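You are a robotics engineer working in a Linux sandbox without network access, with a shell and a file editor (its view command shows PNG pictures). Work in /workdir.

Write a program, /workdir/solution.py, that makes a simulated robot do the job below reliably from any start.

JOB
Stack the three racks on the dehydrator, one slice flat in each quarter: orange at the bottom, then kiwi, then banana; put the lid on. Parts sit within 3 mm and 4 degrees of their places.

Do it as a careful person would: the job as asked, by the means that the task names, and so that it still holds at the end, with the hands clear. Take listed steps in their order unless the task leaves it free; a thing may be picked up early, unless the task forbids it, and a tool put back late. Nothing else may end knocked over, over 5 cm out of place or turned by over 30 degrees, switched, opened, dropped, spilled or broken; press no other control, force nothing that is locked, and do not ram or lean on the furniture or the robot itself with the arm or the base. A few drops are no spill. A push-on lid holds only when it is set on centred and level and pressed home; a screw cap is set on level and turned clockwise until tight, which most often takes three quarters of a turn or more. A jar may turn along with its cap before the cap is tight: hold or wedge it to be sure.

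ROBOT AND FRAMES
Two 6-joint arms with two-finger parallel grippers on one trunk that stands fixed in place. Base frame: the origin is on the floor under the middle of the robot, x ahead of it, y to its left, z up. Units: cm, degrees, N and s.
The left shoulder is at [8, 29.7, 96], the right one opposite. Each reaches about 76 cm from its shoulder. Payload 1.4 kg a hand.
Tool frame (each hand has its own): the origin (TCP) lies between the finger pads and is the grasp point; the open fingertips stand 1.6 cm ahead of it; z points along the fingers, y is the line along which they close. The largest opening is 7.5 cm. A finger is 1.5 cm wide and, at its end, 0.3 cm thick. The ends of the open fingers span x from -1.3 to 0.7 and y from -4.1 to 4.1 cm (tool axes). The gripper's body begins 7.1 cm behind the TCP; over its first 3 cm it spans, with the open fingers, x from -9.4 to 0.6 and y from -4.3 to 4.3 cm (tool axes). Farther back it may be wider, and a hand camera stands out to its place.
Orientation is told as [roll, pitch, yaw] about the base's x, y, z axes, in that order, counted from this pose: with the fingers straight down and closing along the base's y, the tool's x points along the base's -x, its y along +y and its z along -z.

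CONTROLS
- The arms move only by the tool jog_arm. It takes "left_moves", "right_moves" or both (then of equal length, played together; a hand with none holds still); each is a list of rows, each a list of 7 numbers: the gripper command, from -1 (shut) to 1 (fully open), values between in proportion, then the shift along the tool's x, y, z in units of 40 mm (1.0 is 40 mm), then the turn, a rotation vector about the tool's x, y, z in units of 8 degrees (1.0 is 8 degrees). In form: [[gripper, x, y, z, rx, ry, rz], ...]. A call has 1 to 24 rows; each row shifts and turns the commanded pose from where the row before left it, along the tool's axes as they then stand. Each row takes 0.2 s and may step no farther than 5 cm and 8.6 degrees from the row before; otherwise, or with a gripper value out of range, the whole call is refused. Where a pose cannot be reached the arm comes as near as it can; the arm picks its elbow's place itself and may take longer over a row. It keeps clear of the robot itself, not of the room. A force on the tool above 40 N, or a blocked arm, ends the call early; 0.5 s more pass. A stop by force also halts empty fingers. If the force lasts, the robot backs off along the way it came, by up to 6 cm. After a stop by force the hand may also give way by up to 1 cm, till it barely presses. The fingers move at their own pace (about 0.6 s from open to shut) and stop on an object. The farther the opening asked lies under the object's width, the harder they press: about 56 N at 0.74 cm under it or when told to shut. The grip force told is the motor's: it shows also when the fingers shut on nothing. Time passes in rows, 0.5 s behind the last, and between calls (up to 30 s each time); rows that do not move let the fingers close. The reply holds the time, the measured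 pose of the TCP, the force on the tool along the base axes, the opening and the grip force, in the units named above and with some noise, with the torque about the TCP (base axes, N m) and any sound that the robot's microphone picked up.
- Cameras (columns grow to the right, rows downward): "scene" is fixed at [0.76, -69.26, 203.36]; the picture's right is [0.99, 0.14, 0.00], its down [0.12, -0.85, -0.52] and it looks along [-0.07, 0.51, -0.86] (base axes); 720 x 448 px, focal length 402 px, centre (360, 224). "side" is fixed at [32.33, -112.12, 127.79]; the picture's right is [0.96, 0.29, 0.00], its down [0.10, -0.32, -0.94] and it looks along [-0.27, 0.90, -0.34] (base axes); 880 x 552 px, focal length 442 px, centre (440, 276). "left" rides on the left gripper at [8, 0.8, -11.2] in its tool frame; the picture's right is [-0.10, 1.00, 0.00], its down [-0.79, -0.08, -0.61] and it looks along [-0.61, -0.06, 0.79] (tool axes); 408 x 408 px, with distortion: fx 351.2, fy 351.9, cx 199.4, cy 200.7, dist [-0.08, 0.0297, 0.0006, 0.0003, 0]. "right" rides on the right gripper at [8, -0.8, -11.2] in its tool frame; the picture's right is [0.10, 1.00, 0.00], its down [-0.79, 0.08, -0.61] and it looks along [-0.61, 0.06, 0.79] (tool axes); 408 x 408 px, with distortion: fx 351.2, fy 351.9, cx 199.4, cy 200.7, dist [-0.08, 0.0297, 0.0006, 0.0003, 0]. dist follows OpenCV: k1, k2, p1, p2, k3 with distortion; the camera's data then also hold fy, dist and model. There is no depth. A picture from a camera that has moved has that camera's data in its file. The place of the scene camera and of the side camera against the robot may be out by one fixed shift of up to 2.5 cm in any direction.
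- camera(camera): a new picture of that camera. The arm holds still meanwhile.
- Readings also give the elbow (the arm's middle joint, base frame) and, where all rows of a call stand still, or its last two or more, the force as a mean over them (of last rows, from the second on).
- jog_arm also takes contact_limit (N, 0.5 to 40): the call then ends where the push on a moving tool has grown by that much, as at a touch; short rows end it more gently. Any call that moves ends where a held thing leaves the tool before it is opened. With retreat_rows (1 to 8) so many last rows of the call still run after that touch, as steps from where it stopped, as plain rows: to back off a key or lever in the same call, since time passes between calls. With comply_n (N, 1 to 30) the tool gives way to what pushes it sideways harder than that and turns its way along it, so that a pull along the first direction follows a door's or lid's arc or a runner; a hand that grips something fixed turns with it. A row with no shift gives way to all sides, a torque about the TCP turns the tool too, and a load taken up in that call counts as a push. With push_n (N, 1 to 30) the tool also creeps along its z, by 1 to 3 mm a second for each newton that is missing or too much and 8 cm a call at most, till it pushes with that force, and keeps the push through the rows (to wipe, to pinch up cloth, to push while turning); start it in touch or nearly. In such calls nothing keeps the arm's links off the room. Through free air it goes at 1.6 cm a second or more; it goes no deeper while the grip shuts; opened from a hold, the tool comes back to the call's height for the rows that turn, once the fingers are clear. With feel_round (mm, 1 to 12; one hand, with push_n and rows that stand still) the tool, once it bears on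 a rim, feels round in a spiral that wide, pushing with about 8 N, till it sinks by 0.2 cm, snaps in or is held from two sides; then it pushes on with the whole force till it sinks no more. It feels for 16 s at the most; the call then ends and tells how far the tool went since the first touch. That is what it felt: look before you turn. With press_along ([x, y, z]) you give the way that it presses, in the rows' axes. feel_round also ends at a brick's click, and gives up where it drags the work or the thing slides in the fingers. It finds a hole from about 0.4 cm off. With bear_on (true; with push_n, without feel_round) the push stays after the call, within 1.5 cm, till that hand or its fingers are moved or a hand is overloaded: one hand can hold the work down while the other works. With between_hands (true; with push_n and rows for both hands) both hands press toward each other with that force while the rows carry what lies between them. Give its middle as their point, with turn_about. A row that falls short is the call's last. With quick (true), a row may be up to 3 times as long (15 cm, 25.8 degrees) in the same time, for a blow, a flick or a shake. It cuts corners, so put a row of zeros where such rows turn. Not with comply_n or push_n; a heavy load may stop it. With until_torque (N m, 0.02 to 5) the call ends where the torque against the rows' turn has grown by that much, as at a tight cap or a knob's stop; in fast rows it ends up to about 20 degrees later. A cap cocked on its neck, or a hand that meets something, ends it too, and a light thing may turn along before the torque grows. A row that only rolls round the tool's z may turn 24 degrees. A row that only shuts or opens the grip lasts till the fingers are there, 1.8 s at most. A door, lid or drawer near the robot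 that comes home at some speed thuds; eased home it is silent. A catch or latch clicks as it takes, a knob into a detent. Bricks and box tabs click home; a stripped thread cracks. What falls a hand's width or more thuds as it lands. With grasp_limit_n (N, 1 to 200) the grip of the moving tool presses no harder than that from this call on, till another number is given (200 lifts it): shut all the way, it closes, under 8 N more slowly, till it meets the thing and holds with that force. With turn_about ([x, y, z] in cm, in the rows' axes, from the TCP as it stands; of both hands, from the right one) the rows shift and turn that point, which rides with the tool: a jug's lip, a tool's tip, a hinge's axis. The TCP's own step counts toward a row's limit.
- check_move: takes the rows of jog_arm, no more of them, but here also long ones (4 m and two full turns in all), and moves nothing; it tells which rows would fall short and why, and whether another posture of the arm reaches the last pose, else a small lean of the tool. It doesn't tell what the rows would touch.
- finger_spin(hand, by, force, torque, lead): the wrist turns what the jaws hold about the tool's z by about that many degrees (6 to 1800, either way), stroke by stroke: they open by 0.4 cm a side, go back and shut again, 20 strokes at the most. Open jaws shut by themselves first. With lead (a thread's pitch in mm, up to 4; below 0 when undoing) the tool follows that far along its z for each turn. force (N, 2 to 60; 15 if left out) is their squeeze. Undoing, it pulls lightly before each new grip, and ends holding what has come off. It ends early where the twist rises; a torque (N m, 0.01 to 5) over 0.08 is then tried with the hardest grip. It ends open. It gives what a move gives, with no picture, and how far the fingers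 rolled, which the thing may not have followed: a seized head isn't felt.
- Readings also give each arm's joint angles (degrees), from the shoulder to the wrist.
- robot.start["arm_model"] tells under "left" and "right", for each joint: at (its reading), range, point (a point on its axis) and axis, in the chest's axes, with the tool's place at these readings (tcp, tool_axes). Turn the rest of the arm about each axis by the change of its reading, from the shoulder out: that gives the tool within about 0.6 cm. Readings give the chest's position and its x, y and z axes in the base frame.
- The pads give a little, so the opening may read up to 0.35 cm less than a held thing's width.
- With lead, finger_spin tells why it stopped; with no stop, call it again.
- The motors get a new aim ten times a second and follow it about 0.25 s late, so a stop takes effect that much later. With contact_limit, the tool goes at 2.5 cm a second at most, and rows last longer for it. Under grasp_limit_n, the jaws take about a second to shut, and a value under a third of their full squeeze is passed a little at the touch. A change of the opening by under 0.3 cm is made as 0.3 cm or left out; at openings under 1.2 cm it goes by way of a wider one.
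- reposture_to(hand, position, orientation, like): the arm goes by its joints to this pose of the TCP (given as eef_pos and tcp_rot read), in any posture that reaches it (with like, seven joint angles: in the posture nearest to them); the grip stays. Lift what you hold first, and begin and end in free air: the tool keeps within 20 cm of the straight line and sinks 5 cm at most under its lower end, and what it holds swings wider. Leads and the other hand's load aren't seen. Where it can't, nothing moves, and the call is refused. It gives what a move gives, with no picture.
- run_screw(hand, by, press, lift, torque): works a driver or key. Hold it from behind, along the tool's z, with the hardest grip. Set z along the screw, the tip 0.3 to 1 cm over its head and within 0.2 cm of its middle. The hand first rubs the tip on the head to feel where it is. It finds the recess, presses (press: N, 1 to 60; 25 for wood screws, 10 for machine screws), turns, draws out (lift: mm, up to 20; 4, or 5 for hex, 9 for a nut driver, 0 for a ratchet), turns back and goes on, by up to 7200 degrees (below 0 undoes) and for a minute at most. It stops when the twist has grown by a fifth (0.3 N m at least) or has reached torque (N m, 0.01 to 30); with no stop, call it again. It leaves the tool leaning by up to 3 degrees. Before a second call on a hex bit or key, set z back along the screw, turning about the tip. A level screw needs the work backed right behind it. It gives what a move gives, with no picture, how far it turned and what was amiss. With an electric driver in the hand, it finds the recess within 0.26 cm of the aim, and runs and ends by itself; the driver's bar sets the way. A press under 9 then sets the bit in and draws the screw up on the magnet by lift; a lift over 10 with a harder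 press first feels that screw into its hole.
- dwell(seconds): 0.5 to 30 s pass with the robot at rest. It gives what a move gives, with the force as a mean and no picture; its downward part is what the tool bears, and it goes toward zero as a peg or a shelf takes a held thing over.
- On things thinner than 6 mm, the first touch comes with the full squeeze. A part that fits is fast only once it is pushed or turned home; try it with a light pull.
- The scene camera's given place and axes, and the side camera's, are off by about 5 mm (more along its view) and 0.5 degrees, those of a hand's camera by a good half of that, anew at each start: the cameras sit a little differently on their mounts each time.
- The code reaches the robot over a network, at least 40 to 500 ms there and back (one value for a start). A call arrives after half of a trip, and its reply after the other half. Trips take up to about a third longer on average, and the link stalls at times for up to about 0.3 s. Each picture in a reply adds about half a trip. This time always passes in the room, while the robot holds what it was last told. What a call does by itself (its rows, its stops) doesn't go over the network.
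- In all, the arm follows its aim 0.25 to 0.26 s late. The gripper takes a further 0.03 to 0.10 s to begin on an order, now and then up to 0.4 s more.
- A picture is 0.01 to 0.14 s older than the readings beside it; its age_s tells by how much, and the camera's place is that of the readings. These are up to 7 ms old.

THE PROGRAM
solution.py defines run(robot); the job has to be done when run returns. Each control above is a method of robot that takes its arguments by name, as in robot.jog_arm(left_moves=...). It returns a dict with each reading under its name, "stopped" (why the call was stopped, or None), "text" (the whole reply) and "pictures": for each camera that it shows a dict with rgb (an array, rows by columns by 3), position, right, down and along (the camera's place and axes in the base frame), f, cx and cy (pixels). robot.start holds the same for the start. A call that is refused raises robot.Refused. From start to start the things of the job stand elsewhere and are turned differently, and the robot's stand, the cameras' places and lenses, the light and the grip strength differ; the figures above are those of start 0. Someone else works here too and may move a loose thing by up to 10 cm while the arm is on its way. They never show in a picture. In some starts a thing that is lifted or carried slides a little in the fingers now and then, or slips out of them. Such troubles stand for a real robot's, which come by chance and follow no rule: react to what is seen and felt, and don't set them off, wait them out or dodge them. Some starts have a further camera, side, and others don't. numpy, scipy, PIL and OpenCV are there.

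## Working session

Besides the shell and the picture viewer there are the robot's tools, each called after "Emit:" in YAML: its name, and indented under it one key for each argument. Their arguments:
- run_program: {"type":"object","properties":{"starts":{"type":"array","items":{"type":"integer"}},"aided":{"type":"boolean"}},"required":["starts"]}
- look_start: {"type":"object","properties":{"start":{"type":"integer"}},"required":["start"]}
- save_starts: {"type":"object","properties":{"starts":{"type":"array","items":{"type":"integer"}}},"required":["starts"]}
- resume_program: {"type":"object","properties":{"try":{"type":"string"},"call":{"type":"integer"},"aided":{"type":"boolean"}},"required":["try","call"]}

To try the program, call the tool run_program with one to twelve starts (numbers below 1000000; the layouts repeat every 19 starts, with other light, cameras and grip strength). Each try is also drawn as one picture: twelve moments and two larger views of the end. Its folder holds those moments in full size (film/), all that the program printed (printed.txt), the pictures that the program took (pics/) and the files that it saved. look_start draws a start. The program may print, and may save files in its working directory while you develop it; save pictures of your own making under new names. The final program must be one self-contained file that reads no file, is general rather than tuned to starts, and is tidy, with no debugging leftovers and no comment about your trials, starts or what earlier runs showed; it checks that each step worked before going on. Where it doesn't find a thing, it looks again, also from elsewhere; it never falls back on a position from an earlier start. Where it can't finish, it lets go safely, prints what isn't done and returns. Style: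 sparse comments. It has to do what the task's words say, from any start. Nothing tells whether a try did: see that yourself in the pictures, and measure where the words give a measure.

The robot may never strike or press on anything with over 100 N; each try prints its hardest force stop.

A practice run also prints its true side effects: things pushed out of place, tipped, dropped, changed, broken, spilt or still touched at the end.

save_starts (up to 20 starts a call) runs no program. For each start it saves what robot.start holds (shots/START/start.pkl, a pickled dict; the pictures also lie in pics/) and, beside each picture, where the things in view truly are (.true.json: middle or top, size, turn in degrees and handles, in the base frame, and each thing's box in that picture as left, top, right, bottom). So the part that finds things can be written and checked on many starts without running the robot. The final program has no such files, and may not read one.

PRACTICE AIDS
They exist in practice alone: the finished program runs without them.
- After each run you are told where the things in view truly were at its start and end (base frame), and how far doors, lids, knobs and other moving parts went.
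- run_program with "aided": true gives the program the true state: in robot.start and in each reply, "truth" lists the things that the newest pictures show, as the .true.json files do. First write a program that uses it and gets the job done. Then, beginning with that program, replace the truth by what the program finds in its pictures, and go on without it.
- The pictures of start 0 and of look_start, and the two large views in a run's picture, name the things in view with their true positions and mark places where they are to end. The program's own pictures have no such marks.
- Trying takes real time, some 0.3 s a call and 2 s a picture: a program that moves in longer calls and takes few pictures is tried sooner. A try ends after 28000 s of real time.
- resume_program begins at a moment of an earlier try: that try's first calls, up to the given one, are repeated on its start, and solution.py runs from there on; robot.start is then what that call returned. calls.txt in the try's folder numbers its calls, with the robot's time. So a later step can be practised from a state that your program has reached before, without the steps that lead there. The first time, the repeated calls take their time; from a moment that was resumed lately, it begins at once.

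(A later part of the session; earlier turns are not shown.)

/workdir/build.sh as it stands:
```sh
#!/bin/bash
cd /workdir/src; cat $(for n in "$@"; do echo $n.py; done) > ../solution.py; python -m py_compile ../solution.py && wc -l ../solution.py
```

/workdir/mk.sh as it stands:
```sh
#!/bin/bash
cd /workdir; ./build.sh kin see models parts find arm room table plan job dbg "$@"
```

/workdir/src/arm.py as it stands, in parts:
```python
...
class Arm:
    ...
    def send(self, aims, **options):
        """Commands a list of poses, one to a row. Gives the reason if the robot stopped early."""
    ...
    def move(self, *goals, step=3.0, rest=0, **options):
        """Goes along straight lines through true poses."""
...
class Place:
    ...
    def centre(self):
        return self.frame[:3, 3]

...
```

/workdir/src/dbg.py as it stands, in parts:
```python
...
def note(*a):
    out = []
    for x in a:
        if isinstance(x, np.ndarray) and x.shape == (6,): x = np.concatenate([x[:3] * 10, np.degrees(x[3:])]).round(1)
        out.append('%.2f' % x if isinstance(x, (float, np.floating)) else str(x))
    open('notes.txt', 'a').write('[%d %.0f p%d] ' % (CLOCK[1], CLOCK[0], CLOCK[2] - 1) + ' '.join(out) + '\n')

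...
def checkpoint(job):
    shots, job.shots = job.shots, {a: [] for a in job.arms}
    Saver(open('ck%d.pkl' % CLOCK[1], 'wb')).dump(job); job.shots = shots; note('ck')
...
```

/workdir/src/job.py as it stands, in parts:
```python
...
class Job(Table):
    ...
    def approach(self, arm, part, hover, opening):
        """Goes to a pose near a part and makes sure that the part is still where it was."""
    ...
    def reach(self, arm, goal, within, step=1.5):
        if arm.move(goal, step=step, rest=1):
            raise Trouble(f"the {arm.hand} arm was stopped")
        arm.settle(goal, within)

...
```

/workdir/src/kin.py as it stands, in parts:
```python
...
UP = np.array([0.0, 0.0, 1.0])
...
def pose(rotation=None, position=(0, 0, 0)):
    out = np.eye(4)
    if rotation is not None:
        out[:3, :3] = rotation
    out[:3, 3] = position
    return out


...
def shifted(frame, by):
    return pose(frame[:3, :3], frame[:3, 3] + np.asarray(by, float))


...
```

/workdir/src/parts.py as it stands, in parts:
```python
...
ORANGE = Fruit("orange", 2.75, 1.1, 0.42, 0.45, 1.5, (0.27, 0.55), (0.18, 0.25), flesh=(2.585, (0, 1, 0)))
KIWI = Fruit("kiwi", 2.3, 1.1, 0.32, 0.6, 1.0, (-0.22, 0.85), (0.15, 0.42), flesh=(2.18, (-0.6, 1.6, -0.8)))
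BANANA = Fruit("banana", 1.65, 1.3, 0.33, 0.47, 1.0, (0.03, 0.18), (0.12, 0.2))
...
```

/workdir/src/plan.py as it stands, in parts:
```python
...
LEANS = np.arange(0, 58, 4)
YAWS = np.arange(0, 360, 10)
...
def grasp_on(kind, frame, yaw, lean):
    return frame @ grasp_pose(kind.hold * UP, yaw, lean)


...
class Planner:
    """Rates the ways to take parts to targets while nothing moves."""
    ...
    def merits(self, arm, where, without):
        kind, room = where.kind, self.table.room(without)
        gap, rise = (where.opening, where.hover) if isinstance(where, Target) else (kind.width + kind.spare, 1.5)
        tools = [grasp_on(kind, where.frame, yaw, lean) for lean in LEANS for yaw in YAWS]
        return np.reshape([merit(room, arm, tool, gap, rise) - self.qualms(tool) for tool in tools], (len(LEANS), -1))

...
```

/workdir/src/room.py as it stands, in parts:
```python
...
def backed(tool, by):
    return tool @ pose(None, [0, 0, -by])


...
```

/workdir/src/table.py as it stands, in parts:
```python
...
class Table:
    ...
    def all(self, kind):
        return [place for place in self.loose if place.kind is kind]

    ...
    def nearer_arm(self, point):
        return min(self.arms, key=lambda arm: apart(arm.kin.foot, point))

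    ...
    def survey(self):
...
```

```bash
cd /workdir && grep -h 'GRIP' runs/020*/notes.txt | cut -d' ' -f5- | cut -c1-170 | sort | head -40; echo; grep -h 'GRIP [kb]' runs/022*/notes.txt | cut -d' ' -f5- | cut -c1-220 | sort | head -24; grep -n 'def EXP' -A22 runs/020_start2/solution.py | cut -c1-200
```

```text
b l 3.45 2.95 3.43>3.05/1.7 up77.4 3.43>3.14/0.9 3.46>3.00/1.6 3.43>3.05/1.3 3.43>3.14/0.9 3.46>3.17/0.3 3.46>3.00/1.4! 3.41>3.05/1.4 3.43>3.07/1.2 3.46>3.07/1.0 3.48>3.1
b l 3.45 2.95 3.48>2.81/2.9!>2.85/2.9 up77.4 3.44>2.81/2.7! 3.40>3.03/1.9 3.44>3.03/1.2! 3.44>3.00/2.1 3.48>2.85/2.7! 3.44>3.00/1.7! 3.51>3.11/1.2 3.40>3.03/1.4 3.44>2.81
b l 3.45 2.95 3.48>3.09/0.9 up77.4 3.41>3.03/0.9!>2.95/0.1 3.45>2.77/1.0 3.47>2.89/0.4 3.48>2.89/0.2 3.48>2.89/0.2 3.48>2.89/0.3 3.48>2.79/0.3 3.41>3.00/0.1 3.41>3.00/0.0
b l 3.60 0 3.59>3.03/1.1 up77.3 3.63>3.07/1.2 3.55>2.92/2.3 3.63>3.03/1.4 3.63>2.89/2.5 3.59>3.03/1.3 3.63>3.07/1.2 3.55>2.92/2.0 3.63>3.03/1.0 3.63>3.07/1.3 3.55>2.92/2.
b l 3.60 0 3.60>3.02/1.6 up77.2 3.62>3.05/1.5 3.65>3.07/1.5 3.58>3.00/1.2 3.60>3.02/1.6 3.62>3.05/1.7 3.55>2.90/1.3>2.93/1.8 3.65>2.86/2.5 3.55>2.98/1.7 3.58>3.00/1.8>3.0
b l 3.60 0 3.60>3.02/1.9 up77.2 3.62>3.04/1.1 3.54>2.90/1.9 3.60>3.02/1.4 3.62>3.07/1.1 3.57>2.99/1.4 3.60>2.87/2.6 3.57>2.90/3.0 3.60>2.87/3.6 3.57>2.99/1.5 3.60>2.70/14
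b l 3.60 0 3.60>3.03/1.5 up77.2 3.63>3.06/0.8 3.55>2.90/1.7 3.60>3.03/1.3 3.63>2.89/2.5 3.58>3.02/1.5 3.61>3.04/1.2 3.64>3.07/1.0 3.58>2.91/2.1 3.61>3.04/1.6 3.64>3.06/1.
b l 3.60 0 3.61>3.00/0.7>3.04/1.0 up77.1 3.65>3.04/0.6 3.65>3.08/1.0 3.57>3.00/0.5 3.57>3.00/1.3 3.61>3.04/0.6 3.65>3.04/1.0>3.08/0.9 3.57>2.96/0.7 3.57>3.00/0.8 3.61>2.8
b l 3.65 2.85 3.65>2.88/2.5 up77.3 3.70>3.12/1.3 3.60>3.05/1.3 3.65>3.07/1.7 3.65>3.00/1.4 3.70>3.12/1.3 3.60>2.86/2.1>2.88/2.6 3.67>3.00/1.4 3.60>3.02/1.5 3.62>2.83/3.0!
b l 3.65 2.85 3.65>3.08/1.1 up77.3 3.69>3.08/0.5 3.69>3.12/0.8 3.69>3.12/1.0>2.96/1.2 3.69>3.08/0.7 3.69>3.00/1.3 3.61>3.04/1.2 3.65>3.04/1.3>3.08/0.7 3.65>3.08/1.1 3.69>
b l 3.65 2.85 3.66>3.11/1.4 up77.2 3.70>3.11/1.1 3.63>3.03/1.2 3.63>3.07/1.8 3.66>3.07/1.3 3.66>3.11/0.7 3.63>3.03/1.2 3.63>3.07/1.0 3.66>3.11/0.8 3.70>3.11/1.3 3.63>3.03
b l 3.65 2.85 3.67>3.09/1.3 up77.3 3.69>3.02/1.5 3.61>3.04/1.2 3.64>2.90/2.2 3.71>3.02/1.1 3.61>3.06/0.9 3.65>3.07/1.1 3.67>3.02/1.5 3.61>3.03/1.1 3.63>3.06/1.0 3.67>3.00
b l 3.65 2.85 3.68>3.10/1.3 up77.4 3.68>3.10/0.8 3.60>3.04/1.7 3.65>3.07/1.3 3.65>2.90/2.5 3.60>3.02/1.3>3.04/1.9 3.65>3.07/1.5 3.65>3.07/0.9 3.68>3.10/1.3 3.71>3.13/0.5 
b l 3.65 3.00 3.62>3.05/0.7 up77.3 3.65>3.07/0.9 3.65>3.07/1.4 3.67>3.10/1.3 3.70>3.12/1.0 3.62>3.24/1.5 3.62>2.95/1.7! 3.65>3.00/1.2! 3.70>3.12/0.8 3.60>3.02/1.4 3.62>2.
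b l 3.65 3.00 3.65>2.89/1.9 up77.3 3.69>3.08/0.1 3.69>2.96/1.3! 3.69>3.00/9.9>3.04/0.7! 3.65>3.04/0.1 3.65>2.93/0.1 3.65>3.04/0.0 3.65>2.96/0.0 3.65>3.04/0.1 3.65>2.96/0.
b l 3.65 3.00 3.65>3.07/1.5 up77.2 3.68>3.10/0.9 3.71>3.13/0.9 3.62>3.04/1.6 3.65>3.07/1.2 3.68>3.10/0.9 3.68>3.10/1.3 3.60>3.04/1.8 3.65>3.07/1.4 3.65>3.07/1.3 3.68>3.10
b l 3.65 3.00 3.66>3.07/0.9 up77.3 3.66>3.11/0.5 3.63>3.03/1.2 3.63>3.07/1.1 3.66>3.07/0.3 3.66>3.00/1.2! 3.63>3.03/1.4 3.63>3.07/1.1 3.66>3.11/0.5 3.70>3.11/0.7 3.63>3.0
b l 3.65 3.00 3.68>3.09/0.7 up77.3 3.71>3.12/0.9 3.61>2.87/2.2! 3.67>3.09/1.2 3.71>3.11/0.8 3.61>2.96/6.7>2.87/3.0! 3.67>3.09/1.3 3.69>3.11/0.5 3.61>3.03/1.1 3.63>3.06/0.
b r 3.45 2.95 3.50>3.12/0.7 up77.3 3.42>3.04/1.2 3.46>2.96/11.0!>2.93/0.0 3.42>2.85/0.8 3.46>2.85/0.3 3.46>2.89/1.0>2.85/0.3 3.46>2.89/0.1 3.50>2.89/0.7 3.50>2.89/0.0 3.5

b 0.25 l 12 3.38>3.12/0.8!/0.6 up77.3 3.31>3.31/0.0/0.1 3.31>3.31/0.0/0.0 3.31>3.31/0.1/0.1 3.31>3.31/0.1/0.1 3.31>3.31/0.1/0.1 3.31>3.31/0.1/0.0 3.31>3.31/0.0/0.0 3.31>3.31/0.1/0.2 3.31>3.31/0.0/0.1
b 0.25 l 12 3.39>3.10/0.8>3.12/0.8 up77.3 3.33>3.33/0.0/0.0 3.33>3.33/0.0/0.1 3.33>3.33/0.1/0.0 3.33>3.33/0.1/0.0 3.33>3.33/0.1/0.0 3.33>3.33/0.0/0.0 3.33>3.33/0.0/0.0 3.33>3.33/0.1/0.1 3.33>3.33/0.1/0.0
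b 0.25 l 12 3.41>3.12/0.9!/1.3 up77.2 3.31>3.31/0.1/0.0 3.31>3.31/0.1/0.0 3.31>3.31/0.0/0.1 3.31>3.31/0.0/0.0 3.31>3.31/0.1/0.1 3.31>3.31/0.0/0.0 3.31>3.31/0.1/0.0 3.31>3.31/0.1/0.0 3.31>3.31/0.1/0.1
b 0.25 l 12 3.41>3.12/0.9/1.0 up77.2 3.31>3.31/0.1/0.1 3.31>3.31/0.1/0.1 3.31>3.31/0.0/0.1 3.31>3.31/0.0/0.1 3.31>3.31/0.0/0.1 3.31>3.31/0.1/0.1 3.31>3.31/0.2/0.0 3.31>3.31/0.0/0.1 3.31>3.31/0.1/0.0
b 0.30 l 12 3.31>2.98/2.2/1.3 up77.2 3.29>2.92/1.6/1.3 3.33>3.06/0.6!/0.7 3.26>2.99/1.8/2.0 3.29>2.92/2.4/2.7 3.33>3.06/0.6!/1.9 3.26>2.99/1.4/1.4 3.29>2.92/2.3/1.7 3.33>2.99/1.9!/2.4 3.29>2.92/2.7/2.1
b 0.30 l 12 3.31>3.02/1.6/1.4 up77.2 3.34>3.05/1.3/1.4 3.24>3.24/0.0/0.0 3.24>3.24/0.0/0.2 3.24>3.24/0.0/0.1 3.24>3.24/0.0/0.1 3.26>3.26/0.1/0.0 3.26>3.26/0.0/0.1 3.26>3.26/0.0/0.0 3.26>3.26/0.0/0.1
b 0.30 l 12 3.31>3.04/0.1/1.3 up77.4 3.34>3.04/0.9/1.0 3.34>3.08/0.3!/0.4 3.27>3.27/0.0/0.0 3.27>3.27/0.0/0.1 3.27>3.27/0.1/0.0 3.27>3.27/0.0/0.1 3.27>3.27/0.2/0.1 3.27>3.27/0.0/0.0 3.27>3.27/0.1/0.1
b 0.30 l 12 3.33>3.04/1.1/1.2 up77.2 3.34>3.06/0.8!/1.6 3.26>3.01/1.5/1.7 3.30>3.02/1.1/1.4 3.33>3.06/0.6/1.3 3.26>2.99/1.7/1.2 3.30>3.02/1.5/1.9 3.33>3.06/1.3/1.3 3.34>3.07/0.8!/1.3 3.26>3.01/1.8/2.0
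b 0.35 l 12 3.22>2.94/2.0/2.8 up77.2 3.26>3.01/0.2/0.1 3.22>3.22/0.1/0.0 3.22>3.22/0.1/0.0 3.22>3.22/0.0/0.1 3.22>3.22/0.1/0.1 3.22>3.22/0.1/0.0 3.22>3.22/0.0/0.1 3.22>3.22/0.0/0.0 3.22>3.22/0.0/0.0
b 0.35 l 12 3.24>2.96/2.3/1.5 up77.1 3.28>3.00/1.0!/1.5 3.21>2.94/1.7>2.95/1.6 3.25>2.90/2.2/2.1 3.21>2.94/1.3!/2.1 3.26>3.00/0.1/0.0 3.20>3.20/0.0/0.0 3.20>3.20/0.1/0.1 3.20>3.20/0.0/0.0 3.20>3.20/0.1/0.0
b 0.35 l 12 3.26>2.90/2.0/2.6 up77.1 3.22>2.95/2.2/1.6 3.26>2.90/2.1/2.3 3.22>2.95/2.9/2.4 3.24>2.90/2.8/2.4 3.22>2.95/2.5/2.3 3.24>2.90/2.8/3.3 3.31>2.98/2.0!/2.0 3.26>2.90/2.7/2.6 3.22>2.95/2.0/2.1
b 0.35 l 12 3.27>3.04/0.1/0.1 up75.1 3.23>2.93/0.2/0.3 3.23>2.96/0.3/0.1 3.27>2.96/0.0/0.1 3.27>2.96/0.1/0.0 3.27>2.96/0.0/0.2 3.27>2.96/0.0/0.0 3.27>2.96/0.1/0.0 3.27>2.96/0.0/0.1 3.27>2.96/0.0/0.0
k 0.25 l 12 4.60>4.60/0.0/0.0 up75.0 4.60>4.60/0.0/0.1 4.60>4.60/0.1/0.1 4.60>4.60/0.0/0.1 4.60>4.60/0.2/0.1
k 0.25 l 12 4.61>4.61/0.0/0.0 up75.0 4.61>4.61/0.0/0.0 4.61>4.61/0.1/0.1 4.61>4.61/0.0/0.1 4.61>4.61/0.1/0.1
k 0.25 l 12 4.64>4.37/1.3/0.1 up77.0 4.67>4.37/0.2/0.3 4.67>4.37/0.8/1.0 4.67>4.41/0.5/0.4 4.71>4.41/0.4/0.3
k 0.25 l 12 4.66>4.37/0.9/1.0 up77.3 4.68>4.37/0.7/0.2 4.68>4.39/0.7!/0.3 4.70>4.42/0.9!/1.1 4.61>4.61/0.1/0.1
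k 0.35 l 12 4.51>4.22/1.2/1.4 up77.1 4.54>4.25/1.0/0.9 4.56>4.27/0.4/1.1 4.56>4.27/1.2/0.7 4.58>4.30/0.2/1.0
k 0.35 l 12 4.51>4.26/1.0/1.6 up77.0 4.56>4.29/1.1/0.8 4.58>4.30/1.5!/1.3 4.61>4.32/0.7!/0.9 4.53>4.26/1.3/1.0
k 0.35 l 12 4.52>4.22/1.0/1.2 up77.6 4.52>4.26/1.2/0.4 4.56>4.26/0.9/0.3 4.56>4.29/1.3/0.5 4.60>4.29/0.8/0.8
k 0.35 l 12 4.60>4.25/1.0!/0.9 up77.0 4.55>4.19/1.8/2.0 4.59>4.36/11.3/0.1 4.58>4.28/0.8/0.9 4.58>4.29/0.2/0.5
1994:def EXP(job):
1995-    job.survey(); checkpoint(job)
1996-    rng = np.random.default_rng(1)
1997-    def g(o, f):
1998-        arm.opening = o
1999-        s = arm.send([arm.aim] * 2, **({'grasp_limit_n': f} if f else {}))
2000-        return '%.2f/%.1f%s' % (arm.gap, arm.reply[arm.hand + '_grasp_force'], '!' if s else '')
2001-    fruit = BANANA
2002-    for (pre, ask), part in zip(((3.6, 0), (3.65, 3.0), (3.65, 2.85), (3.45, 2.95)), sorted(job.all(fruit), key=lambda p: -p.centre[1])):
2003-        arm = job.nearer_arm(part.centre + [0, 6, 0])
2004-        m = Planner(job).merits(arm, part, part) - abs(LEANS - 12)[:, None] / 30
2005-        i, j = np.unravel_index(m.argmax(), m.shape); yaw, lean = YAWS[j], LEANS[i]
2006-        try: job.approach(arm, part, backed(grasp_on(fruit, part.frame, yaw, lean), 6), fruit.width + 1.1)
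2007-        except Trouble as t: note('TROUBLE', t); continue
2008-        goal = grasp_on(fruit, part.likely, yaw, lean)
2009-        job.reach(arm, backed(goal, 1.8), 0.2); job.reach(arm, goal, 0.12, step=0.6)
2010-        out = []
2011-        for n in range(14):
2012-            a = g(pre, 200); b = g(ask, 1.0); c = g(ask, None); out.append(a[:4] + '>' + b + ('>' + c if c[:4] != b[:4] else ''))
2013-            if n == 0:
2014-                s = arm.move(shifted(goal, 6 * UP), shifted(goal, 2 * UP), step=3, rest=1)
2015-                out.append('up%s%s' % ('!' if s else '', truth_near(part.frame, fruit)['centre'][2]))
2016-                arm.move(shifted(goal, 0.1 * UP), step=0.8, rest=1)
```

```bash
cd /workdir && cat > src/exp14.py <<'E'

def EXP(job):
    job.survey(); checkpoint(job)
    rng = np.random.default_rng(1)
    def rd(s): return '%.2f/%.1f%s' % (arm.gap, arm.reply[arm.hand + '_grasp_force'], '!' if s else '')
    def g(o, f=None, n=2):
        arm.opening = o
        return rd(arm.send([arm.aim] * n, **({'grasp_limit_n': f} if f else {})))
    for fruit, depth in ((ORANGE, 0.2), (KIWI, 0.3), (BANANA, 0.27)):
      for index, part in enumerate(sorted(job.all(fruit), key=lambda p: -p.centre[1])):
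        arm = job.nearer_arm(part.centre + [0, 6, 0])
        m = Planner(job).merits(arm, part, part) - abs(LEANS - 24)[:, None] / 30
        if not np.isfinite(m.max()): continue
        i, j = np.unravel_index(m.argmax(), m.shape); yaw, lean = YAWS[j], LEANS[i]
        try:
            job.approach(arm, part, backed(grasp_on(fruit, part.frame, yaw, lean), 6), fruit.width + 1.1)
            goal = grasp_on(fruit, part.likely, yaw, lean)
            job.reach(arm, backed(goal, 1.8), 0.2); job.reach(arm, goal, 0.12, step=0.6)
        except Trouble as t: note('TROUBLE', t); continue
        out = []; land = fruit.width - depth
        for n in range(18):
            if index % 2:
                g(land + 0.62, 200, 1); a = g(land + 0.31, None, 1); b = g(land, None, 1)
            else:
                a = g(fruit.width + fruit.ease, 200); b = g(fruit.width - fruit.bite, fruit.squeeze)
            c = rd(arm.move(shifted(goal, 0.8 * UP), shifted(goal, 0.05 * UP), step=0.8, rest=1))
            out.append(a[:4] + '>' + b + '>' + c)
            if '!' in c: arm.move(goal)
            g(fruit.width + 0.6, None, 1)
            arm.opening = fruit.width + 1.1; arm.move(goal @ pose(None, [0, rng.uniform(-.12, .12), 0]), grasp_limit_n=200)
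        note('GRIP', fruit.name[0], index % 2, arm.hand[0], lean, '%.0f,%.0f' % tuple(part.centre[:2]), *out)
        arm.move(backed(goal, 4))
E
./mk.sh exp14
```

```text
2073 ../solution.py
```

Emit:
run_program:
  starts: [1,2,4,5,8,9,11,13,15,16,17,18]
  aided: true

```text
start 1: the program ran to its end; ended at 1882 s after 1336 calls; force stops 0; side effects: dry orange1 broken; dry orange2 broken; dry banana2 broken; dry banana4 broken; picture: runs/025_start1/film.png
truly, at the start (base frame, cm): dehydrator base middle [50.6, 27.7, 78.2], turned -89.0 degrees; drying rack middle [48.6, 51.5, 76.0], turned -94.0 degrees; orange slice middle [56.1, 9.2, 75.0], turned 87.0 degrees; orange slice middle [55.8, 1.8, 75.0], turned 137.0 degrees; orange slice middle [55.4, -5.6, 75.0], turned -173.0 degrees; orange slice middle [55.0, -13.0, 75.0], turned -123.0 degrees; drying rack middle [72.8, 58.5, 76.0], turned -177.0 degrees; kiwi slice middle [49.1, 9.6, 75.0], turned 87.0 degrees; kiwi slice middle [48.8, 2.2, 75.0], turned 137.0 degrees; kiwi slice middle [48.4, -5.2, 75.0], turned -173.0 degrees; kiwi slice middle [48.0, -12.6, 75.0], turned -123.0 degrees; drying rack middle [49.1, 74.2, 76.0], turned -15.0 degrees; banana slice middle [43.2, 9.9, 75.1], turned 87.0 degrees; banana slice middle [42.8, 2.5, 75.1], turned 137.0 degrees; banana slice middle [42.4, -4.9, 75.1], turned -173.0 degrees; banana slice middle [42.0, -12.3, 75.1], turned -123.0 degrees
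truly, at the end (base frame, cm): dehydrator base middle [50.6, 27.7, 78.2], turned -89.0 degrees; drying rack middle [48.6, 51.5, 76.0], turned -94.0 degrees; orange slice middle [55.7, 9.7, 75.0], turned 90.0 degrees; orange slice middle [55.7, 1.5, 75.0], turned 138.0 degrees; orange slice middle [54.2, -5.0, 75.0], turned -172.0 degrees; orange slice middle [54.9, -13.4, 75.0], turned -128.0 degrees; drying rack middle [72.8, 58.5, 76.0], turned -177.0 degrees; kiwi slice middle [48.6, 9.6, 75.0], turned 86.0 degrees; kiwi slice middle [47.9, 2.1, 75.0], turned 130.0 degrees; kiwi slice middle [48.3, -4.9, 75.0], turned -177.0 degrees; kiwi slice middle [48.2, -12.9, 75.0], turned -114.0 degrees; drying rack middle [49.1, 74.2, 76.0], turned -15.0 degrees; banana slice middle [42.8, 9.8, 75.1], turned 87.0 degrees; banana slice middle [42.9, 2.2, 75.1], turned 128.0 degrees; banana slice middle [42.8, -5.3, 75.1], turned -172.0 degrees; banana slice middle [42.0, -12.8, 75.1], turned -123.0 degrees

start 2: the program ran to its end; ended at 1606 s after 1335 calls; force stops 0; side effects: dry orange4 broken; dry banana1 broken; dry banana2 broken; picture: runs/025_start2/film.png
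truly, at the start (base frame, cm): dehydrator base middle [38.4, 40.6, 78.2], turned -48.0 degrees; drying rack middle [21.3, 57.2, 76.0], turned -62.0 degrees; orange slice middle [50.5, 27.2, 75.0], turned 122.0 degrees; orange slice middle [54.4, 20.9, 75.0], turned 172.0 degrees; orange slice middle [58.3, 14.6, 75.0], turned -138.0 degrees; orange slice middle [62.1, 8.3, 75.0], turned -88.0 degrees; drying rack middle [40.4, 68.1, 76.0], turned 39.0 degrees; kiwi slice middle [44.6, 23.5, 75.0], turned 122.0 degrees; kiwi slice middle [48.4, 17.2, 75.0], turned 172.0 degrees; kiwi slice middle [52.3, 10.9, 75.0], turned -138.0 degrees; kiwi slice middle [56.2, 4.6, 75.0], turned -88.0 degrees; drying rack middle [10.2, 79.5, 76.0], turned 106.0 degrees; banana slice middle [39.4, 20.4, 75.1], turned 122.0 degrees; banana slice middle [43.3, 14.1, 75.1], turned 172.0 degrees; banana slice middle [47.2, 7.8, 75.1], turned -138.0 degrees; banana slice middle [51.1, 1.5, 75.1], turned -88.0 degrees
truly, at the end (base frame, cm): dehydrator base middle [38.4, 40.6, 78.2], turned -48.0 degrees; drying rack middle [21.3, 57.2, 76.0], turned -62.0 degrees; orange slice middle [49.7, 27.4, 75.0], turned 123.0 degrees; orange slice middle [53.8, 21.1, 75.0], turned 172.0 degrees; orange slice middle [57.7, 14.8, 75.0], turned -138.0 degrees; orange slice middle [62.6, 8.2, 75.0], turned -99.0 degrees; drying rack middle [40.4, 68.1, 76.0], turned 39.0 degrees; kiwi slice middle [44.2, 23.5, 75.0], turned 121.0 degrees; kiwi slice middle [48.0, 17.3, 75.0], turned 172.0 degrees; kiwi slice middle [52.3, 10.8, 75.0], turned -139.0 degrees; kiwi slice middle [56.2, 4.6, 75.0], turned -87.0 degrees; drying rack middle [10.2, 79.5, 76.0], turned 106.0 degrees; banana slice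 middle [38.9, 20.7, 75.1], turned 123.0 degrees; banana slice middle [43.3, 14.2, 75.1], turned 171.0 degrees; banana slice middle [47.0, 7.7, 75.1], turned -139.0 degrees; banana slice middle [50.4, 1.7, 75.1], turned -87.0 degrees

start 4: the program ran to its end; ended at 1676 s after 1234 calls; force stops 0; side effects: dry orange3 broken; picture: runs/025_start4/film.png
truly, at the start (base frame, cm): dehydrator base middle [49.3, 18.4, 78.2], turned -115.0 degrees; drying rack middle [57.2, 41.3, 76.0], turned -120.0 degrees; orange slice middle [43.7, 2.5, 75.0], turned 58.0 degrees; orange slice middle [39.8, -3.8, 75.0], turned 108.0 degrees; orange slice middle [35.9, -10.1, 75.0], turned 158.0 degrees; orange slice middle [32.0, -16.4, 75.0], turned -152.0 degrees; drying rack middle [77.0, 28.9, 76.0], turned 140.0 degrees; kiwi slice middle [37.7, 6.2, 75.0], turned 58.0 degrees; kiwi slice middle [33.8, -0.1, 75.0], turned 108.0 degrees; kiwi slice middle [29.9, -6.4, 75.0], turned 158.0 degrees; kiwi slice middle [26.1, -12.7, 75.0], turned -152.0 degrees; drying rack middle [75.2, 57.7, 76.0], turned -53.0 degrees; banana slice middle [30.7, 9.6, 75.1], turned -147.0 degrees; banana slice middle [28.7, 3.1, 75.1], turned 108.0 degrees; banana slice middle [24.8, -3.2, 75.1], turned 158.0 degrees; banana slice middle [21.0, -9.5, 75.1], turned -152.0 degrees
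truly, at the end (base frame, cm): dehydrator base middle [49.3, 18.4, 78.2], turned -115.0 degrees; drying rack middle [57.2, 41.3, 76.0], turned -120.0 degrees; orange slice middle [39.7, -3.6, 75.0], turned 108.0 degrees; orange slice middle [35.4, -10.2, 75.0], turned 156.0 degrees; orange slice middle [31.5, -16.6, 75.0], turned -152.0 degrees; drying rack middle [77.0, 28.9, 76.0], turned 140.0 degrees; kiwi slice middle [37.9, 6.3, 75.0], turned 61.0 degrees; kiwi slice middle [32.5, 1.0, 75.0], turned 117.0 degrees; kiwi slice middle [29.4, -6.9, 75.0], turned 158.0 degrees; kiwi slice middle [25.6, -13.5, 75.0], turned -154.0 degrees; drying rack middle [75.2, 57.7, 76.0], turned -53.0 degrees; banana slice middle [30.3, 9.7, 75.1], turned -150.0 degrees; banana slice middle [28.1, 3.9, 75.1], turned 114.0 degrees; banana slice middle [24.6, -2.9, 75.1], turned 159.0 degrees; banana slice middle [21.0, -9.5, 75.1], turned -152.0 degrees; dehydrator lid middle [55.9, -28.3, 75.9], turned 133.0 degrees

start 5: the program ran to its end; ended at 1694 s after 1327 calls; force stops 0; side effects: dry orange1 broken; dry orange3 broken; dry orange4 broken; dry banana2 broken; dry banana4 broken; picture: runs/025_start5/film.png
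truly, at the start (base frame, cm): dehydrator base middle [44.5, 38.1, 78.2], turned -112.0 degrees; drying rack middle [46.8, 61.3, 76.0], turned -99.0 degrees; orange slice middle [45.8, 20.4, 75.0], turned 79.0 degrees; orange slice middle [44.4, 13.2, 75.0], turned 129.0 degrees; orange slice middle [43.0, 5.9, 75.0], turned 179.0 degrees; orange slice middle [50.8, -6.6, 74.5], turned 113.0 degrees; drying rack middle [70.3, 64.1, 76.0], turned 12.0 degrees; kiwi slice middle [38.9, 21.8, 75.0], turned 79.0 degrees; kiwi slice middle [37.5, 14.5, 75.0], turned 129.0 degrees; kiwi slice middle [36.1, 7.2, 75.0], turned 179.0 degrees; kiwi slice middle [34.7, 0.0, 75.0], turned -131.0 degrees; drying rack middle [48.8, 84.8, 76.0], turned -169.0 degrees; banana slice middle [33.1, 22.9, 75.1], turned 79.0 degrees; banana slice middle [31.7, 15.6, 75.1], turned 129.0 degrees; banana slice middle [30.2, 8.4, 75.1], turned 179.0 degrees; banana slice middle [28.8, 1.1, 75.1], turned -131.0 degrees
truly, at the end (base frame, cm): dehydrator base middle [44.5, 38.1, 78.2], turned -112.0 degrees; drying rack middle [46.8, 61.3, 76.0], turned -99.0 degrees; orange slice middle [45.8, 20.6, 75.0], turned 77.0 degrees; orange slice middle [44.3, 13.3, 75.0], turned 130.0 degrees; orange slice middle [42.6, 6.4, 75.0], turned -180.0 degrees; orange slice middle [50.8, -6.6, 74.5], turned 113.0 degrees; drying rack middle [70.3, 64.1, 76.0], turned 12.0 degrees; kiwi slice middle [38.9, 21.7, 75.0], turned 75.0 degrees; kiwi slice middle [36.9, 14.7, 75.0], turned 121.0 degrees; kiwi slice middle [35.6, 7.6, 75.0], turned 180.0 degrees; kiwi slice middle [34.8, 0.0, 75.0], turned -128.0 degrees; drying rack middle [48.8, 84.8, 76.0], turned -169.0 degrees; banana slice middle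 [32.1, 23.3, 75.1], turned 79.0 degrees; banana slice middle [31.3, 15.7, 75.1], turned 136.0 degrees; banana slice middle [29.6, 9.0, 75.1], turned 179.0 degrees; banana slice middle [28.6, 1.5, 75.1], turned -131.0 degrees

start 8: the program ran to its end; ended at 1880 s after 1324 calls; force stops 0; side effects: dry orange4 broken; dry banana2 broken; picture: runs/025_start8/film.png
truly, at the start (base frame, cm): dehydrator base middle [40.3, 38.2, 78.2], turned -96.0 degrees; drying rack middle [42.1, 60.9, 76.0], turned -106.0 degrees; orange slice middle [47.8, 19.5, 75.0], turned 83.0 degrees; orange slice middle [46.9, 12.2, 75.0], turned 133.0 degrees; orange slice middle [46.0, 4.9, 75.0], turned -177.0 degrees; orange slice middle [45.1, -2.5, 75.0], turned -127.0 degrees; drying rack middle [64.8, 57.6, 76.0], turned -105.0 degrees; kiwi slice middle [40.8, 20.4, 75.0], turned 83.0 degrees; kiwi slice middle [39.9, 13.1, 75.0], turned 133.0 degrees; kiwi slice middle [39.0, 5.7, 75.0], turned -177.0 degrees; kiwi slice middle [38.1, -1.6, 75.0], turned -127.0 degrees; drying rack middle [52.8, 88.7, 76.0], turned 146.0 degrees; banana slice middle [34.9, 21.1, 75.1], turned 83.0 degrees; banana slice middle [34.0, 13.8, 75.1], turned 133.0 degrees; banana slice middle [31.2, 8.8, 75.1], turned -100.0 degrees; banana slice middle [32.2, -0.9, 75.1], turned -127.0 degrees
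truly, at the end (base frame, cm): dehydrator base middle [40.3, 38.2, 78.2], turned -96.0 degrees; drying rack middle [42.1, 60.9, 76.0], turned -106.0 degrees; orange slice middle [47.9, 19.4, 75.0], turned 81.0 degrees; orange slice middle [47.0, 12.3, 75.0], turned 134.0 degrees; orange slice middle [45.8, 5.0, 75.0], turned -177.0 degrees; orange slice middle [44.9, -2.6, 75.0], turned -126.0 degrees; drying rack middle [64.8, 57.6, 76.0], turned -105.0 degrees; kiwi slice middle [40.9, 20.4, 75.0], turned 81.0 degrees; kiwi slice middle [41.7, 11.9, 75.0], turned 117.0 degrees; kiwi slice middle [38.7, 6.0, 75.0], turned -177.0 degrees; kiwi slice middle [38.1, -1.6, 75.0], turned -130.0 degrees; drying rack middle [52.8, 88.7, 76.0], turned 146.0 degrees; banana slice middle [34.2, 21.5, 75.1], turned 81.0 degrees; banana slice middle [33.8, 13.9, 75.1], turned 133.0 degrees; banana slice middle [31.6, 8.6, 75.1], turned -101.0 degrees; banana slice middle [32.7, -1.7, 75.1], turned -130.0 degrees

start 9: the program ran to its end; ended at 1861 s after 1221 calls; force stops 0; side effects: dry banana4 broken; picture: runs/025_start9/film.png
truly, at the start (base frame, cm): dehydrator base middle [40.5, 39.8, 78.2], turned -90.0 degrees; drying rack middle [43.2, 60.3, 76.0], turned -98.0 degrees; orange slice middle [46.3, 20.5, 75.0], turned 79.0 degrees; orange slice middle [44.9, 13.2, 75.0], turned 129.0 degrees; orange slice middle [43.6, 5.9, 75.0], turned 179.0 degrees; orange slice middle [42.2, -1.3, 75.0], turned -131.0 degrees; drying rack middle [64.8, 63.0, 76.0], turned -98.0 degrees; kiwi slice middle [39.4, 21.8, 75.0], turned 79.0 degrees; kiwi slice middle [38.1, 14.5, 75.0], turned 129.0 degrees; kiwi slice middle [36.7, 7.2, 75.0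], turned 179.0 degrees; kiwi slice middle [35.3, -0.1, 75.0], turned -131.0 degrees; drying rack middle [45.1, 81.2, 76.0], turned -99.0 degrees; banana slice middle [33.5, 22.9, 75.1], turned 79.0 degrees; banana slice middle [32.2, 15.6, 75.1], turned 129.0 degrees; banana slice middle [30.8, 8.3, 75.1], turned 179.0 degrees; banana slice middle [29.4, 1.0, 75.1], turned -131.0 degrees
truly, at the end (base frame, cm): dehydrator base middle [40.5, 39.8, 78.2], turned -90.0 degrees; drying rack middle [43.2, 60.3, 76.0], turned -98.0 degrees; orange slice middle [48.0, 10.0, 75.0], turned 119.0 degrees; orange slice middle [45.5, 3.2, 75.0], turned 169.0 degrees; orange slice middle [43.0, -4.0, 75.0], turned -149.0 degrees; drying rack middle [64.8, 63.0, 76.0], turned -98.0 degrees; kiwi slice middle [41.1, 22.2, 75.0], turned 77.0 degrees; kiwi slice middle [41.2, 12.7, 75.0], turned 120.0 degrees; kiwi slice middle [38.3, 5.8, 75.0], turned 172.0 degrees; kiwi slice middle [36.4, -3.0, 75.0], turned -139.0 degrees; drying rack middle [45.1, 81.2, 76.0], turned -99.0 degrees; banana slice middle [37.2, 20.9, 75.1], turned 70.0 degrees; banana slice middle [35.6, 14.6, 75.1], turned 116.0 degrees; banana slice middle [33.5, 7.6, 75.1], turned 169.0 degrees; banana slice middle [30.9, 0.4, 75.1], turned -136.0 degrees; dehydrator lid middle [65.5, 7.7, 75.9], turned 176.0 degrees

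start 11: the program ran to its end; ended at 1566 s after 1233 calls; force stops 0; side effects: dry orange2 broken; dry orange3 broken; dry banana4 broken; picture: runs/025_start11/film.png
truly, at the start (base frame, cm): dehydrator base middle [35.7, 37.0, 78.2], turned -103.0 degrees; drying rack middle [35.6, 61.0, 76.0], turned -93.0 degrees; orange slice middle [39.1, 20.3, 75.0], turned 83.0 degrees; orange slice middle [38.2, 12.9, 75.0], turned 133.0 degrees; orange slice middle [37.3, 5.6, 75.0], turned -177.0 degrees; orange slice middle [36.4, -1.8, 75.0], turned -127.0 degrees; drying rack middle [59.7, 62.8, 76.0], turned -81.0 degrees; kiwi slice middle [32.1, 21.1, 75.0], turned 83.0 degrees; kiwi slice middle [31.2, 13.8, 75.0], turned 133.0 degrees; kiwi slice middle [30.3, 6.4, 75.0], turned -177.0 degrees; kiwi slice middle [29.4, -0.9, 75.0], turned -127.0 degrees; drying rack middle [39.6, 82.0, 76.0], turned -4.0 degrees; banana slice middle [24.5, 20.7, 75.1], turned -177.0 degrees; banana slice middle [25.3, 14.5, 75.1], turned 133.0 degrees; banana slice middle [24.4, 7.2, 75.1], turned -177.0 degrees; banana slice middle [23.5, -0.2, 75.1], turned -127.0 degrees
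truly, at the end (base frame, cm): dehydrator base middle [35.7, 37.0, 78.2], turned -103.0 degrees; drying rack middle [35.6, 61.0, 76.0], turned -93.0 degrees; orange slice middle [39.0, 20.1, 75.0], turned 82.0 degrees; orange slice middle [37.6, 13.3, 75.0], turned 133.0 degrees; orange slice middle [36.9, 5.9, 75.0], turned -177.0 degrees; orange slice middle [36.4, -1.7, 75.0], turned -127.0 degrees; drying rack middle [59.7, 62.8, 76.0], turned -81.0 degrees; kiwi slice middle [31.6, 21.6, 75.0], turned 83.0 degrees; kiwi slice middle [30.5, 14.1, 75.0], turned 134.0 degrees; kiwi slice middle [30.1, 6.5, 75.0], turned -177.0 degrees; kiwi slice middle [29.1, -0.6, 75.0], turned -129.0 degrees; drying rack middle [39.6, 82.0, 76.0], turned -4.0 degrees; banana slice middle [24.5, 20.7, 75.1], turned -177.0 degrees; banana slice middle [25.4, 14.6, 75.1], turned 129.0 degrees; banana slice middle [24.8, 6.5, 75.1], turned -173.0 degrees; banana slice middle [23.2, -0.1, 75.1], turned -125.0 degrees

start 13: the program ran to its end; ended at 1656 s after 1338 calls; force stops 0; side effects: dry orange1 broken; dry orange3 broken; dry banana4 broken; picture: runs/025_start13/film.png
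truly, at the start (base frame, cm): dehydrator base middle [40.8, 37.3, 78.2], turned -99.0 degrees; drying rack middle [41.0, 58.1, 76.0], turned -92.0 degrees; orange slice middle [46.7, 19.7, 75.0], turned 85.0 degrees; orange slice middle [46.1, 12.3, 75.0], turned 135.0 degrees; orange slice middle [45.4, 4.9, 75.0], turned -175.0 degrees; orange slice middle [46.2, -3.6, 75.0], turned -155.0 degrees; drying rack middle [63.2, 63.6, 76.0], turned -99.0 degrees; kiwi slice middle [39.7, 20.3, 75.0], turned 85.0 degrees; kiwi slice middle [39.1, 12.9, 75.0], turned 135.0 degrees; kiwi slice middle [38.5, 5.6, 75.0], turned -175.0 degrees; kiwi slice middle [37.8, -1.8, 75.0], turned -125.0 degrees; drying rack middle [43.6, 78.7, 76.0], turned -94.0 degrees; banana slice middle [33.8, 20.8, 75.1], turned 85.0 degrees; banana slice middle [33.1, 13.4, 75.1], turned 135.0 degrees; banana slice middle [32.5, 6.1, 75.1], turned -175.0 degrees; banana slice middle [31.9, -1.3, 75.1], turned -125.0 degrees
truly, at the end (base frame, cm): dehydrator base middle [40.8, 37.3, 78.2], turned -99.0 degrees; drying rack middle [41.0, 58.1, 76.0], turned -92.0 degrees; orange slice middle [46.8, 19.6, 75.0], turned 87.0 degrees; orange slice middle [46.0, 12.4, 75.0], turned 136.0 degrees; orange slice middle [45.1, 4.9, 75.0], turned -176.0 degrees; orange slice middle [45.8, -3.3, 75.0], turned -160.0 degrees; drying rack middle [63.2, 63.6, 76.0], turned -99.0 degrees; kiwi slice middle [39.9, 20.4, 75.0], turned 84.0 degrees; kiwi slice middle [39.0, 12.3, 75.0], turned 139.0 degrees; kiwi slice middle [38.2, 5.8, 75.0], turned -177.0 degrees; kiwi slice middle [37.5, -2.0, 75.0], turned -128.0 degrees; drying rack middle [43.6, 78.7, 76.0], turned -94.0 degrees; banana slice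 middle [33.1, 20.9, 75.1], turned 84.0 degrees; banana slice middle [32.7, 13.2, 75.1], turned 134.0 degrees; banana slice middle [32.1, 6.2, 75.1], turned -177.0 degrees; banana slice middle [31.9, -1.7, 75.1], turned -129.0 degrees

start 15: the program ran to its end; ended at 2008 s after 1338 calls; force stops 0; side effects: dry orange3 broken; dry kiwi3 broken; dry banana2 broken; dry banana3 broken; dry banana4 broken; picture: runs/025_start15/film.png
truly, at the start (base frame, cm): dehydrator base middle [52.0, 30.3, 78.2], turned -96.0 degrees; drying rack middle [50.4, 51.8, 76.0], turned -96.0 degrees; orange slice middle [55.0, 12.2, 75.0], turned 89.0 degrees; orange slice middle [54.9, 4.8, 75.0], turned 139.0 degrees; orange slice middle [54.8, -2.6, 75.0], turned -171.0 degrees; orange slice middle [54.7, -10.0, 75.0], turned -121.0 degrees; drying rack middle [71.6, 53.1, 76.0], turned -99.0 degrees; kiwi slice middle [48.0, 12.3, 75.0], turned 89.0 degrees; kiwi slice middle [47.9, 4.9, 75.0], turned 139.0 degrees; kiwi slice middle [47.8, -2.5, 75.0], turned -171.0 degrees; kiwi slice middle [47.7, -9.9, 75.0], turned -121.0 degrees; drying rack middle [50.4, 72.3, 76.0], turned -90.0 degrees; banana slice middle [40.7, 11.2, 75.1], turned 47.0 degrees; banana slice middle [41.9, 5.0, 75.1], turned 139.0 degrees; banana slice middle [41.8, -2.4, 75.1], turned -171.0 degrees; banana slice middle [41.7, -9.8, 75.1], turned -121.0 degrees
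truly, at the end (base frame, cm): dehydrator base middle [52.0, 30.3, 78.2], turned -96.0 degrees; drying rack middle [50.4, 51.8, 76.0], turned -96.0 degrees; orange slice middle [54.7, 12.7, 75.0], turned 90.0 degrees; orange slice middle [55.0, 4.7, 75.0], turned 139.0 degrees; orange slice middle [54.3, -2.1, 75.0], turned -170.0 degrees; orange slice middle [55.4, -9.6, 75.0], turned -133.0 degrees; drying rack middle [71.6, 53.1, 76.0], turned -99.0 degrees; kiwi slice middle [47.9, 12.5, 75.0], turned 91.0 degrees; kiwi slice middle [47.3, 5.3, 75.0], turned 140.0 degrees; kiwi slice middle [47.4, -2.1, 75.0], turned -171.0 degrees; kiwi slice middle [47.8, -10.0, 75.0], turned -128.0 degrees; drying rack middle [50.4, 72.3, 76.0], turned -90.0 degrees; banana slice middle [40.8, 11.3, 75.1], turned 48.0 degrees; banana slice middle [42.0, 5.0, 75.1], turned 139.0 degrees; banana slice middle [41.2, -2.1, 75.1], turned -168.0 degrees; banana slice middle [41.5, -10.0, 75.1], turned -114.0 degrees

start 16: the program ran to its end; ended at 1836 s after 1354 calls; force stops 0; side effects: dry orange1 broken; dry kiwi3 broken; dry banana2 broken; picture: runs/025_start16/film.png
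truly, at the start (base frame, cm): dehydrator base middle [49.5, 29.9, 78.2], turned 88.0 degrees; drying rack middle [47.9, 50.4, 76.0], turned -90.0 degrees; orange slice middle [56.0, 14.1, 75.0], turned 92.0 degrees; orange slice middle [56.2, 6.8, 75.0], turned 142.0 degrees; orange slice middle [56.4, -0.6, 75.0], turned -168.0 degrees; orange slice middle [56.7, -8.0, 75.0], turned -118.0 degrees; drying rack middle [69.6, 56.5, 76.0], turned -86.0 degrees; kiwi slice middle [49.0, 13.9, 75.0], turned 92.0 degrees; kiwi slice middle [49.2, 6.5, 75.0], turned 142.0 degrees; kiwi slice middle [49.4, -0.9, 75.0], turned -168.0 degrees; kiwi slice middle [49.7, -8.3, 75.0], turned -118.0 degrees; drying rack middle [48.3, 75.8, 76.0], turned -87.0 degrees; banana slice middle [40.9, 12.5, 75.1], turned -148.0 degrees; banana slice middle [43.2, 6.3, 75.1], turned 142.0 degrees; banana slice middle [43.4, -1.1, 75.1], turned -168.0 degrees; banana slice middle [43.4, -6.2, 75.1], turned 176.0 degrees
truly, at the end (base frame, cm): dehydrator base middle [49.5, 29.9, 78.2], turned 88.0 degrees; drying rack middle [47.9, 50.4, 76.0], turned -90.0 degrees; orange slice middle [55.8, 14.3, 75.0], turned 90.0 degrees; orange slice middle [55.8, 6.8, 75.0], turned 142.0 degrees; orange slice middle [55.8, 0.0, 75.0], turned -168.0 degrees; orange slice middle [57.3, -7.5, 75.0], turned -127.0 degrees; drying rack middle [69.6, 56.5, 76.0], turned -86.0 degrees; kiwi slice middle [49.1, 13.7, 75.0], turned 100.0 degrees; kiwi slice middle [48.3, 7.4, 75.0], turned 139.0 degrees; kiwi slice middle [49.0, -0.3, 75.0], turned -170.0 degrees; kiwi slice middle [49.5, -8.5, 75.0], turned -118.0 degrees; drying rack middle [48.3, 75.8, 76.0], turned -87.0 degrees; banana slice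 middle [41.1, 12.6, 75.1], turned -146.0 degrees; banana slice middle [43.5, 6.0, 75.1], turned 139.0 degrees; banana slice middle [43.2, -1.0, 75.1], turned -168.0 degrees; banana slice middle [44.3, -5.3, 75.1], turned -170.0 degrees

start 17: the program ran to its end; ended at 1725 s after 1221 calls; force stops 0; side effects: dry banana2 broken; picture: runs/025_start17/film.png
truly, at the start (base frame, cm): dehydrator base middle [53.8, 21.7, 78.2], turned -106.0 degrees; drying rack middle [53.9, 42.9, 76.0], turned -101.0 degrees; orange slice middle [57.9, 4.8, 75.0], turned 81.0 degrees; orange slice middle [56.7, -2.5, 75.0], turned 131.0 degrees; orange slice middle [55.5, -9.8, 75.0], turned -179.0 degrees; orange slice middle [54.4, -17.1, 75.0], turned -129.0 degrees; drying rack middle [77.8, 41.2, 76.0], turned -92.0 degrees; kiwi slice middle [51.0, 5.9, 75.0], turned 81.0 degrees; kiwi slice middle [49.8, -1.4, 75.0], turned 131.0 degrees; kiwi slice middle [48.6, -8.7, 75.0], turned -179.0 degrees; kiwi slice middle [47.5, -16.0, 75.0], turned -129.0 degrees; drying rack middle [64.1, 73.0, 76.0], turned -47.0 degrees; banana slice middle [45.0, 6.9, 75.1], turned 81.0 degrees; banana slice middle [41.5, -1.5, 75.1], turned 93.0 degrees; banana slice middle [42.0, -9.5, 75.1], turned 158.0 degrees; banana slice middle [39.6, -16.5, 75.1], turned -108.0 degrees
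truly, at the end (base frame, cm): dehydrator base middle [53.8, 21.7, 78.2], turned -106.0 degrees; drying rack middle [53.9, 42.9, 76.0], turned -101.0 degrees; orange slice middle [57.9, 4.8, 75.0], turned 86.0 degrees; orange slice middle [56.9, -2.3, 75.0], turned 130.0 degrees; orange slice middle [55.4, -9.9, 75.0], turned -179.0 degrees; orange slice middle [54.0, -17.4, 75.0], turned -129.0 degrees; drying rack middle [77.8, 41.2, 76.0], turned -92.0 degrees; kiwi slice middle [51.1, 6.5, 75.0], turned 84.0 degrees; kiwi slice middle [50.2, -1.5, 75.0], turned 129.0 degrees; kiwi slice middle [48.4, -8.9, 75.0], turned -179.0 degrees; kiwi slice middle [48.2, -15.4, 75.0], turned -127.0 degrees; drying rack middle [64.1, 73.0, 76.0], turned -47.0 degrees; banana slice middle [44.6, 7.0, 75.1], turned 80.0 degrees; banana slice middle [41.5, -1.7, 75.1], turned 91.0 degrees; banana slice middle [41.8, -9.6, 75.1], turned 160.0 degrees; banana slice middle [39.6, -16.5, 75.1], turned -108.0 degrees

start 18: the program ran to its end; ended at 1751 s after 1329 calls; force stops 0; side effects: none; picture: runs/025_start18/film.png
truly, at the start (base frame, cm): dehydrator base middle [53.6, 16.9, 78.2], turned -93.0 degrees; drying rack middle [52.0, 42.2, 76.0], turned -86.0 degrees; orange slice middle [58.5, 1.6, 75.0], turned 87.0 degrees; orange slice middle [58.1, -5.7, 75.0], turned 137.0 degrees; orange slice middle [57.6, -13.1, 75.0], turned -173.0 degrees; orange slice middle [57.2, -20.5, 75.0], turned -123.0 degrees; drying rack middle [73.9, 40.2, 76.0], turned 175.0 degrees; kiwi slice middle [51.5, 2.1, 75.0], turned 87.0 degrees; kiwi slice middle [51.1, -5.3, 75.0], turned 137.0 degrees; kiwi slice middle [50.6, -12.7, 75.0], turned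 -173.0 degrees; kiwi slice middle [50.2, -20.1, 75.0], turned -123.0 degrees; drying rack middle [52.4, 64.5, 76.0], turned 176.0 degrees; banana slice middle [45.5, 2.4, 75.1], turned 87.0 degrees; banana slice middle [45.1, -5.0, 75.1], turned 137.0 degrees; banana slice middle [44.7, -12.4, 75.1], turned -173.0 degrees; banana slice middle [44.2, -19.7, 75.1], turned -123.0 degrees
truly, at the end (base frame, cm): dehydrator base middle [53.6, 16.9, 78.2], turned -93.0 degrees; drying rack middle [52.0, 42.2, 76.0], turned -86.0 degrees; orange slice middle [58.0, 1.7, 75.0], turned 85.0 degrees; orange slice middle [58.1, -5.5, 75.0], turned 137.0 degrees; orange slice middle [57.3, -13.4, 75.0], turned -173.0 degrees; orange slice middle [57.3, -20.4, 75.0], turned -119.0 degrees; drying rack middle [73.9, 40.2, 76.0], turned 175.0 degrees; kiwi slice middle [51.6, 2.1, 75.0], turned 88.0 degrees; kiwi slice middle [51.3, -5.5, 75.0], turned 129.0 degrees; kiwi slice middle [50.7, -12.9, 75.0], turned -172.0 degrees; kiwi slice middle [50.8, -19.9, 75.0], turned -129.0 degrees; drying rack middle [52.4, 64.5, 76.0], turned 176.0 degrees; banana slice middle [45.6, 2.4, 75.1], turned 84.0 degrees; banana slice middle [44.4, -4.6, 75.1], turned 134.0 degrees; banana slice middle [44.5, -12.4, 75.1], turned -172.0 degrees; banana slice middle [44.1, -19.8, 75.1], turned -126.0 degrees
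```

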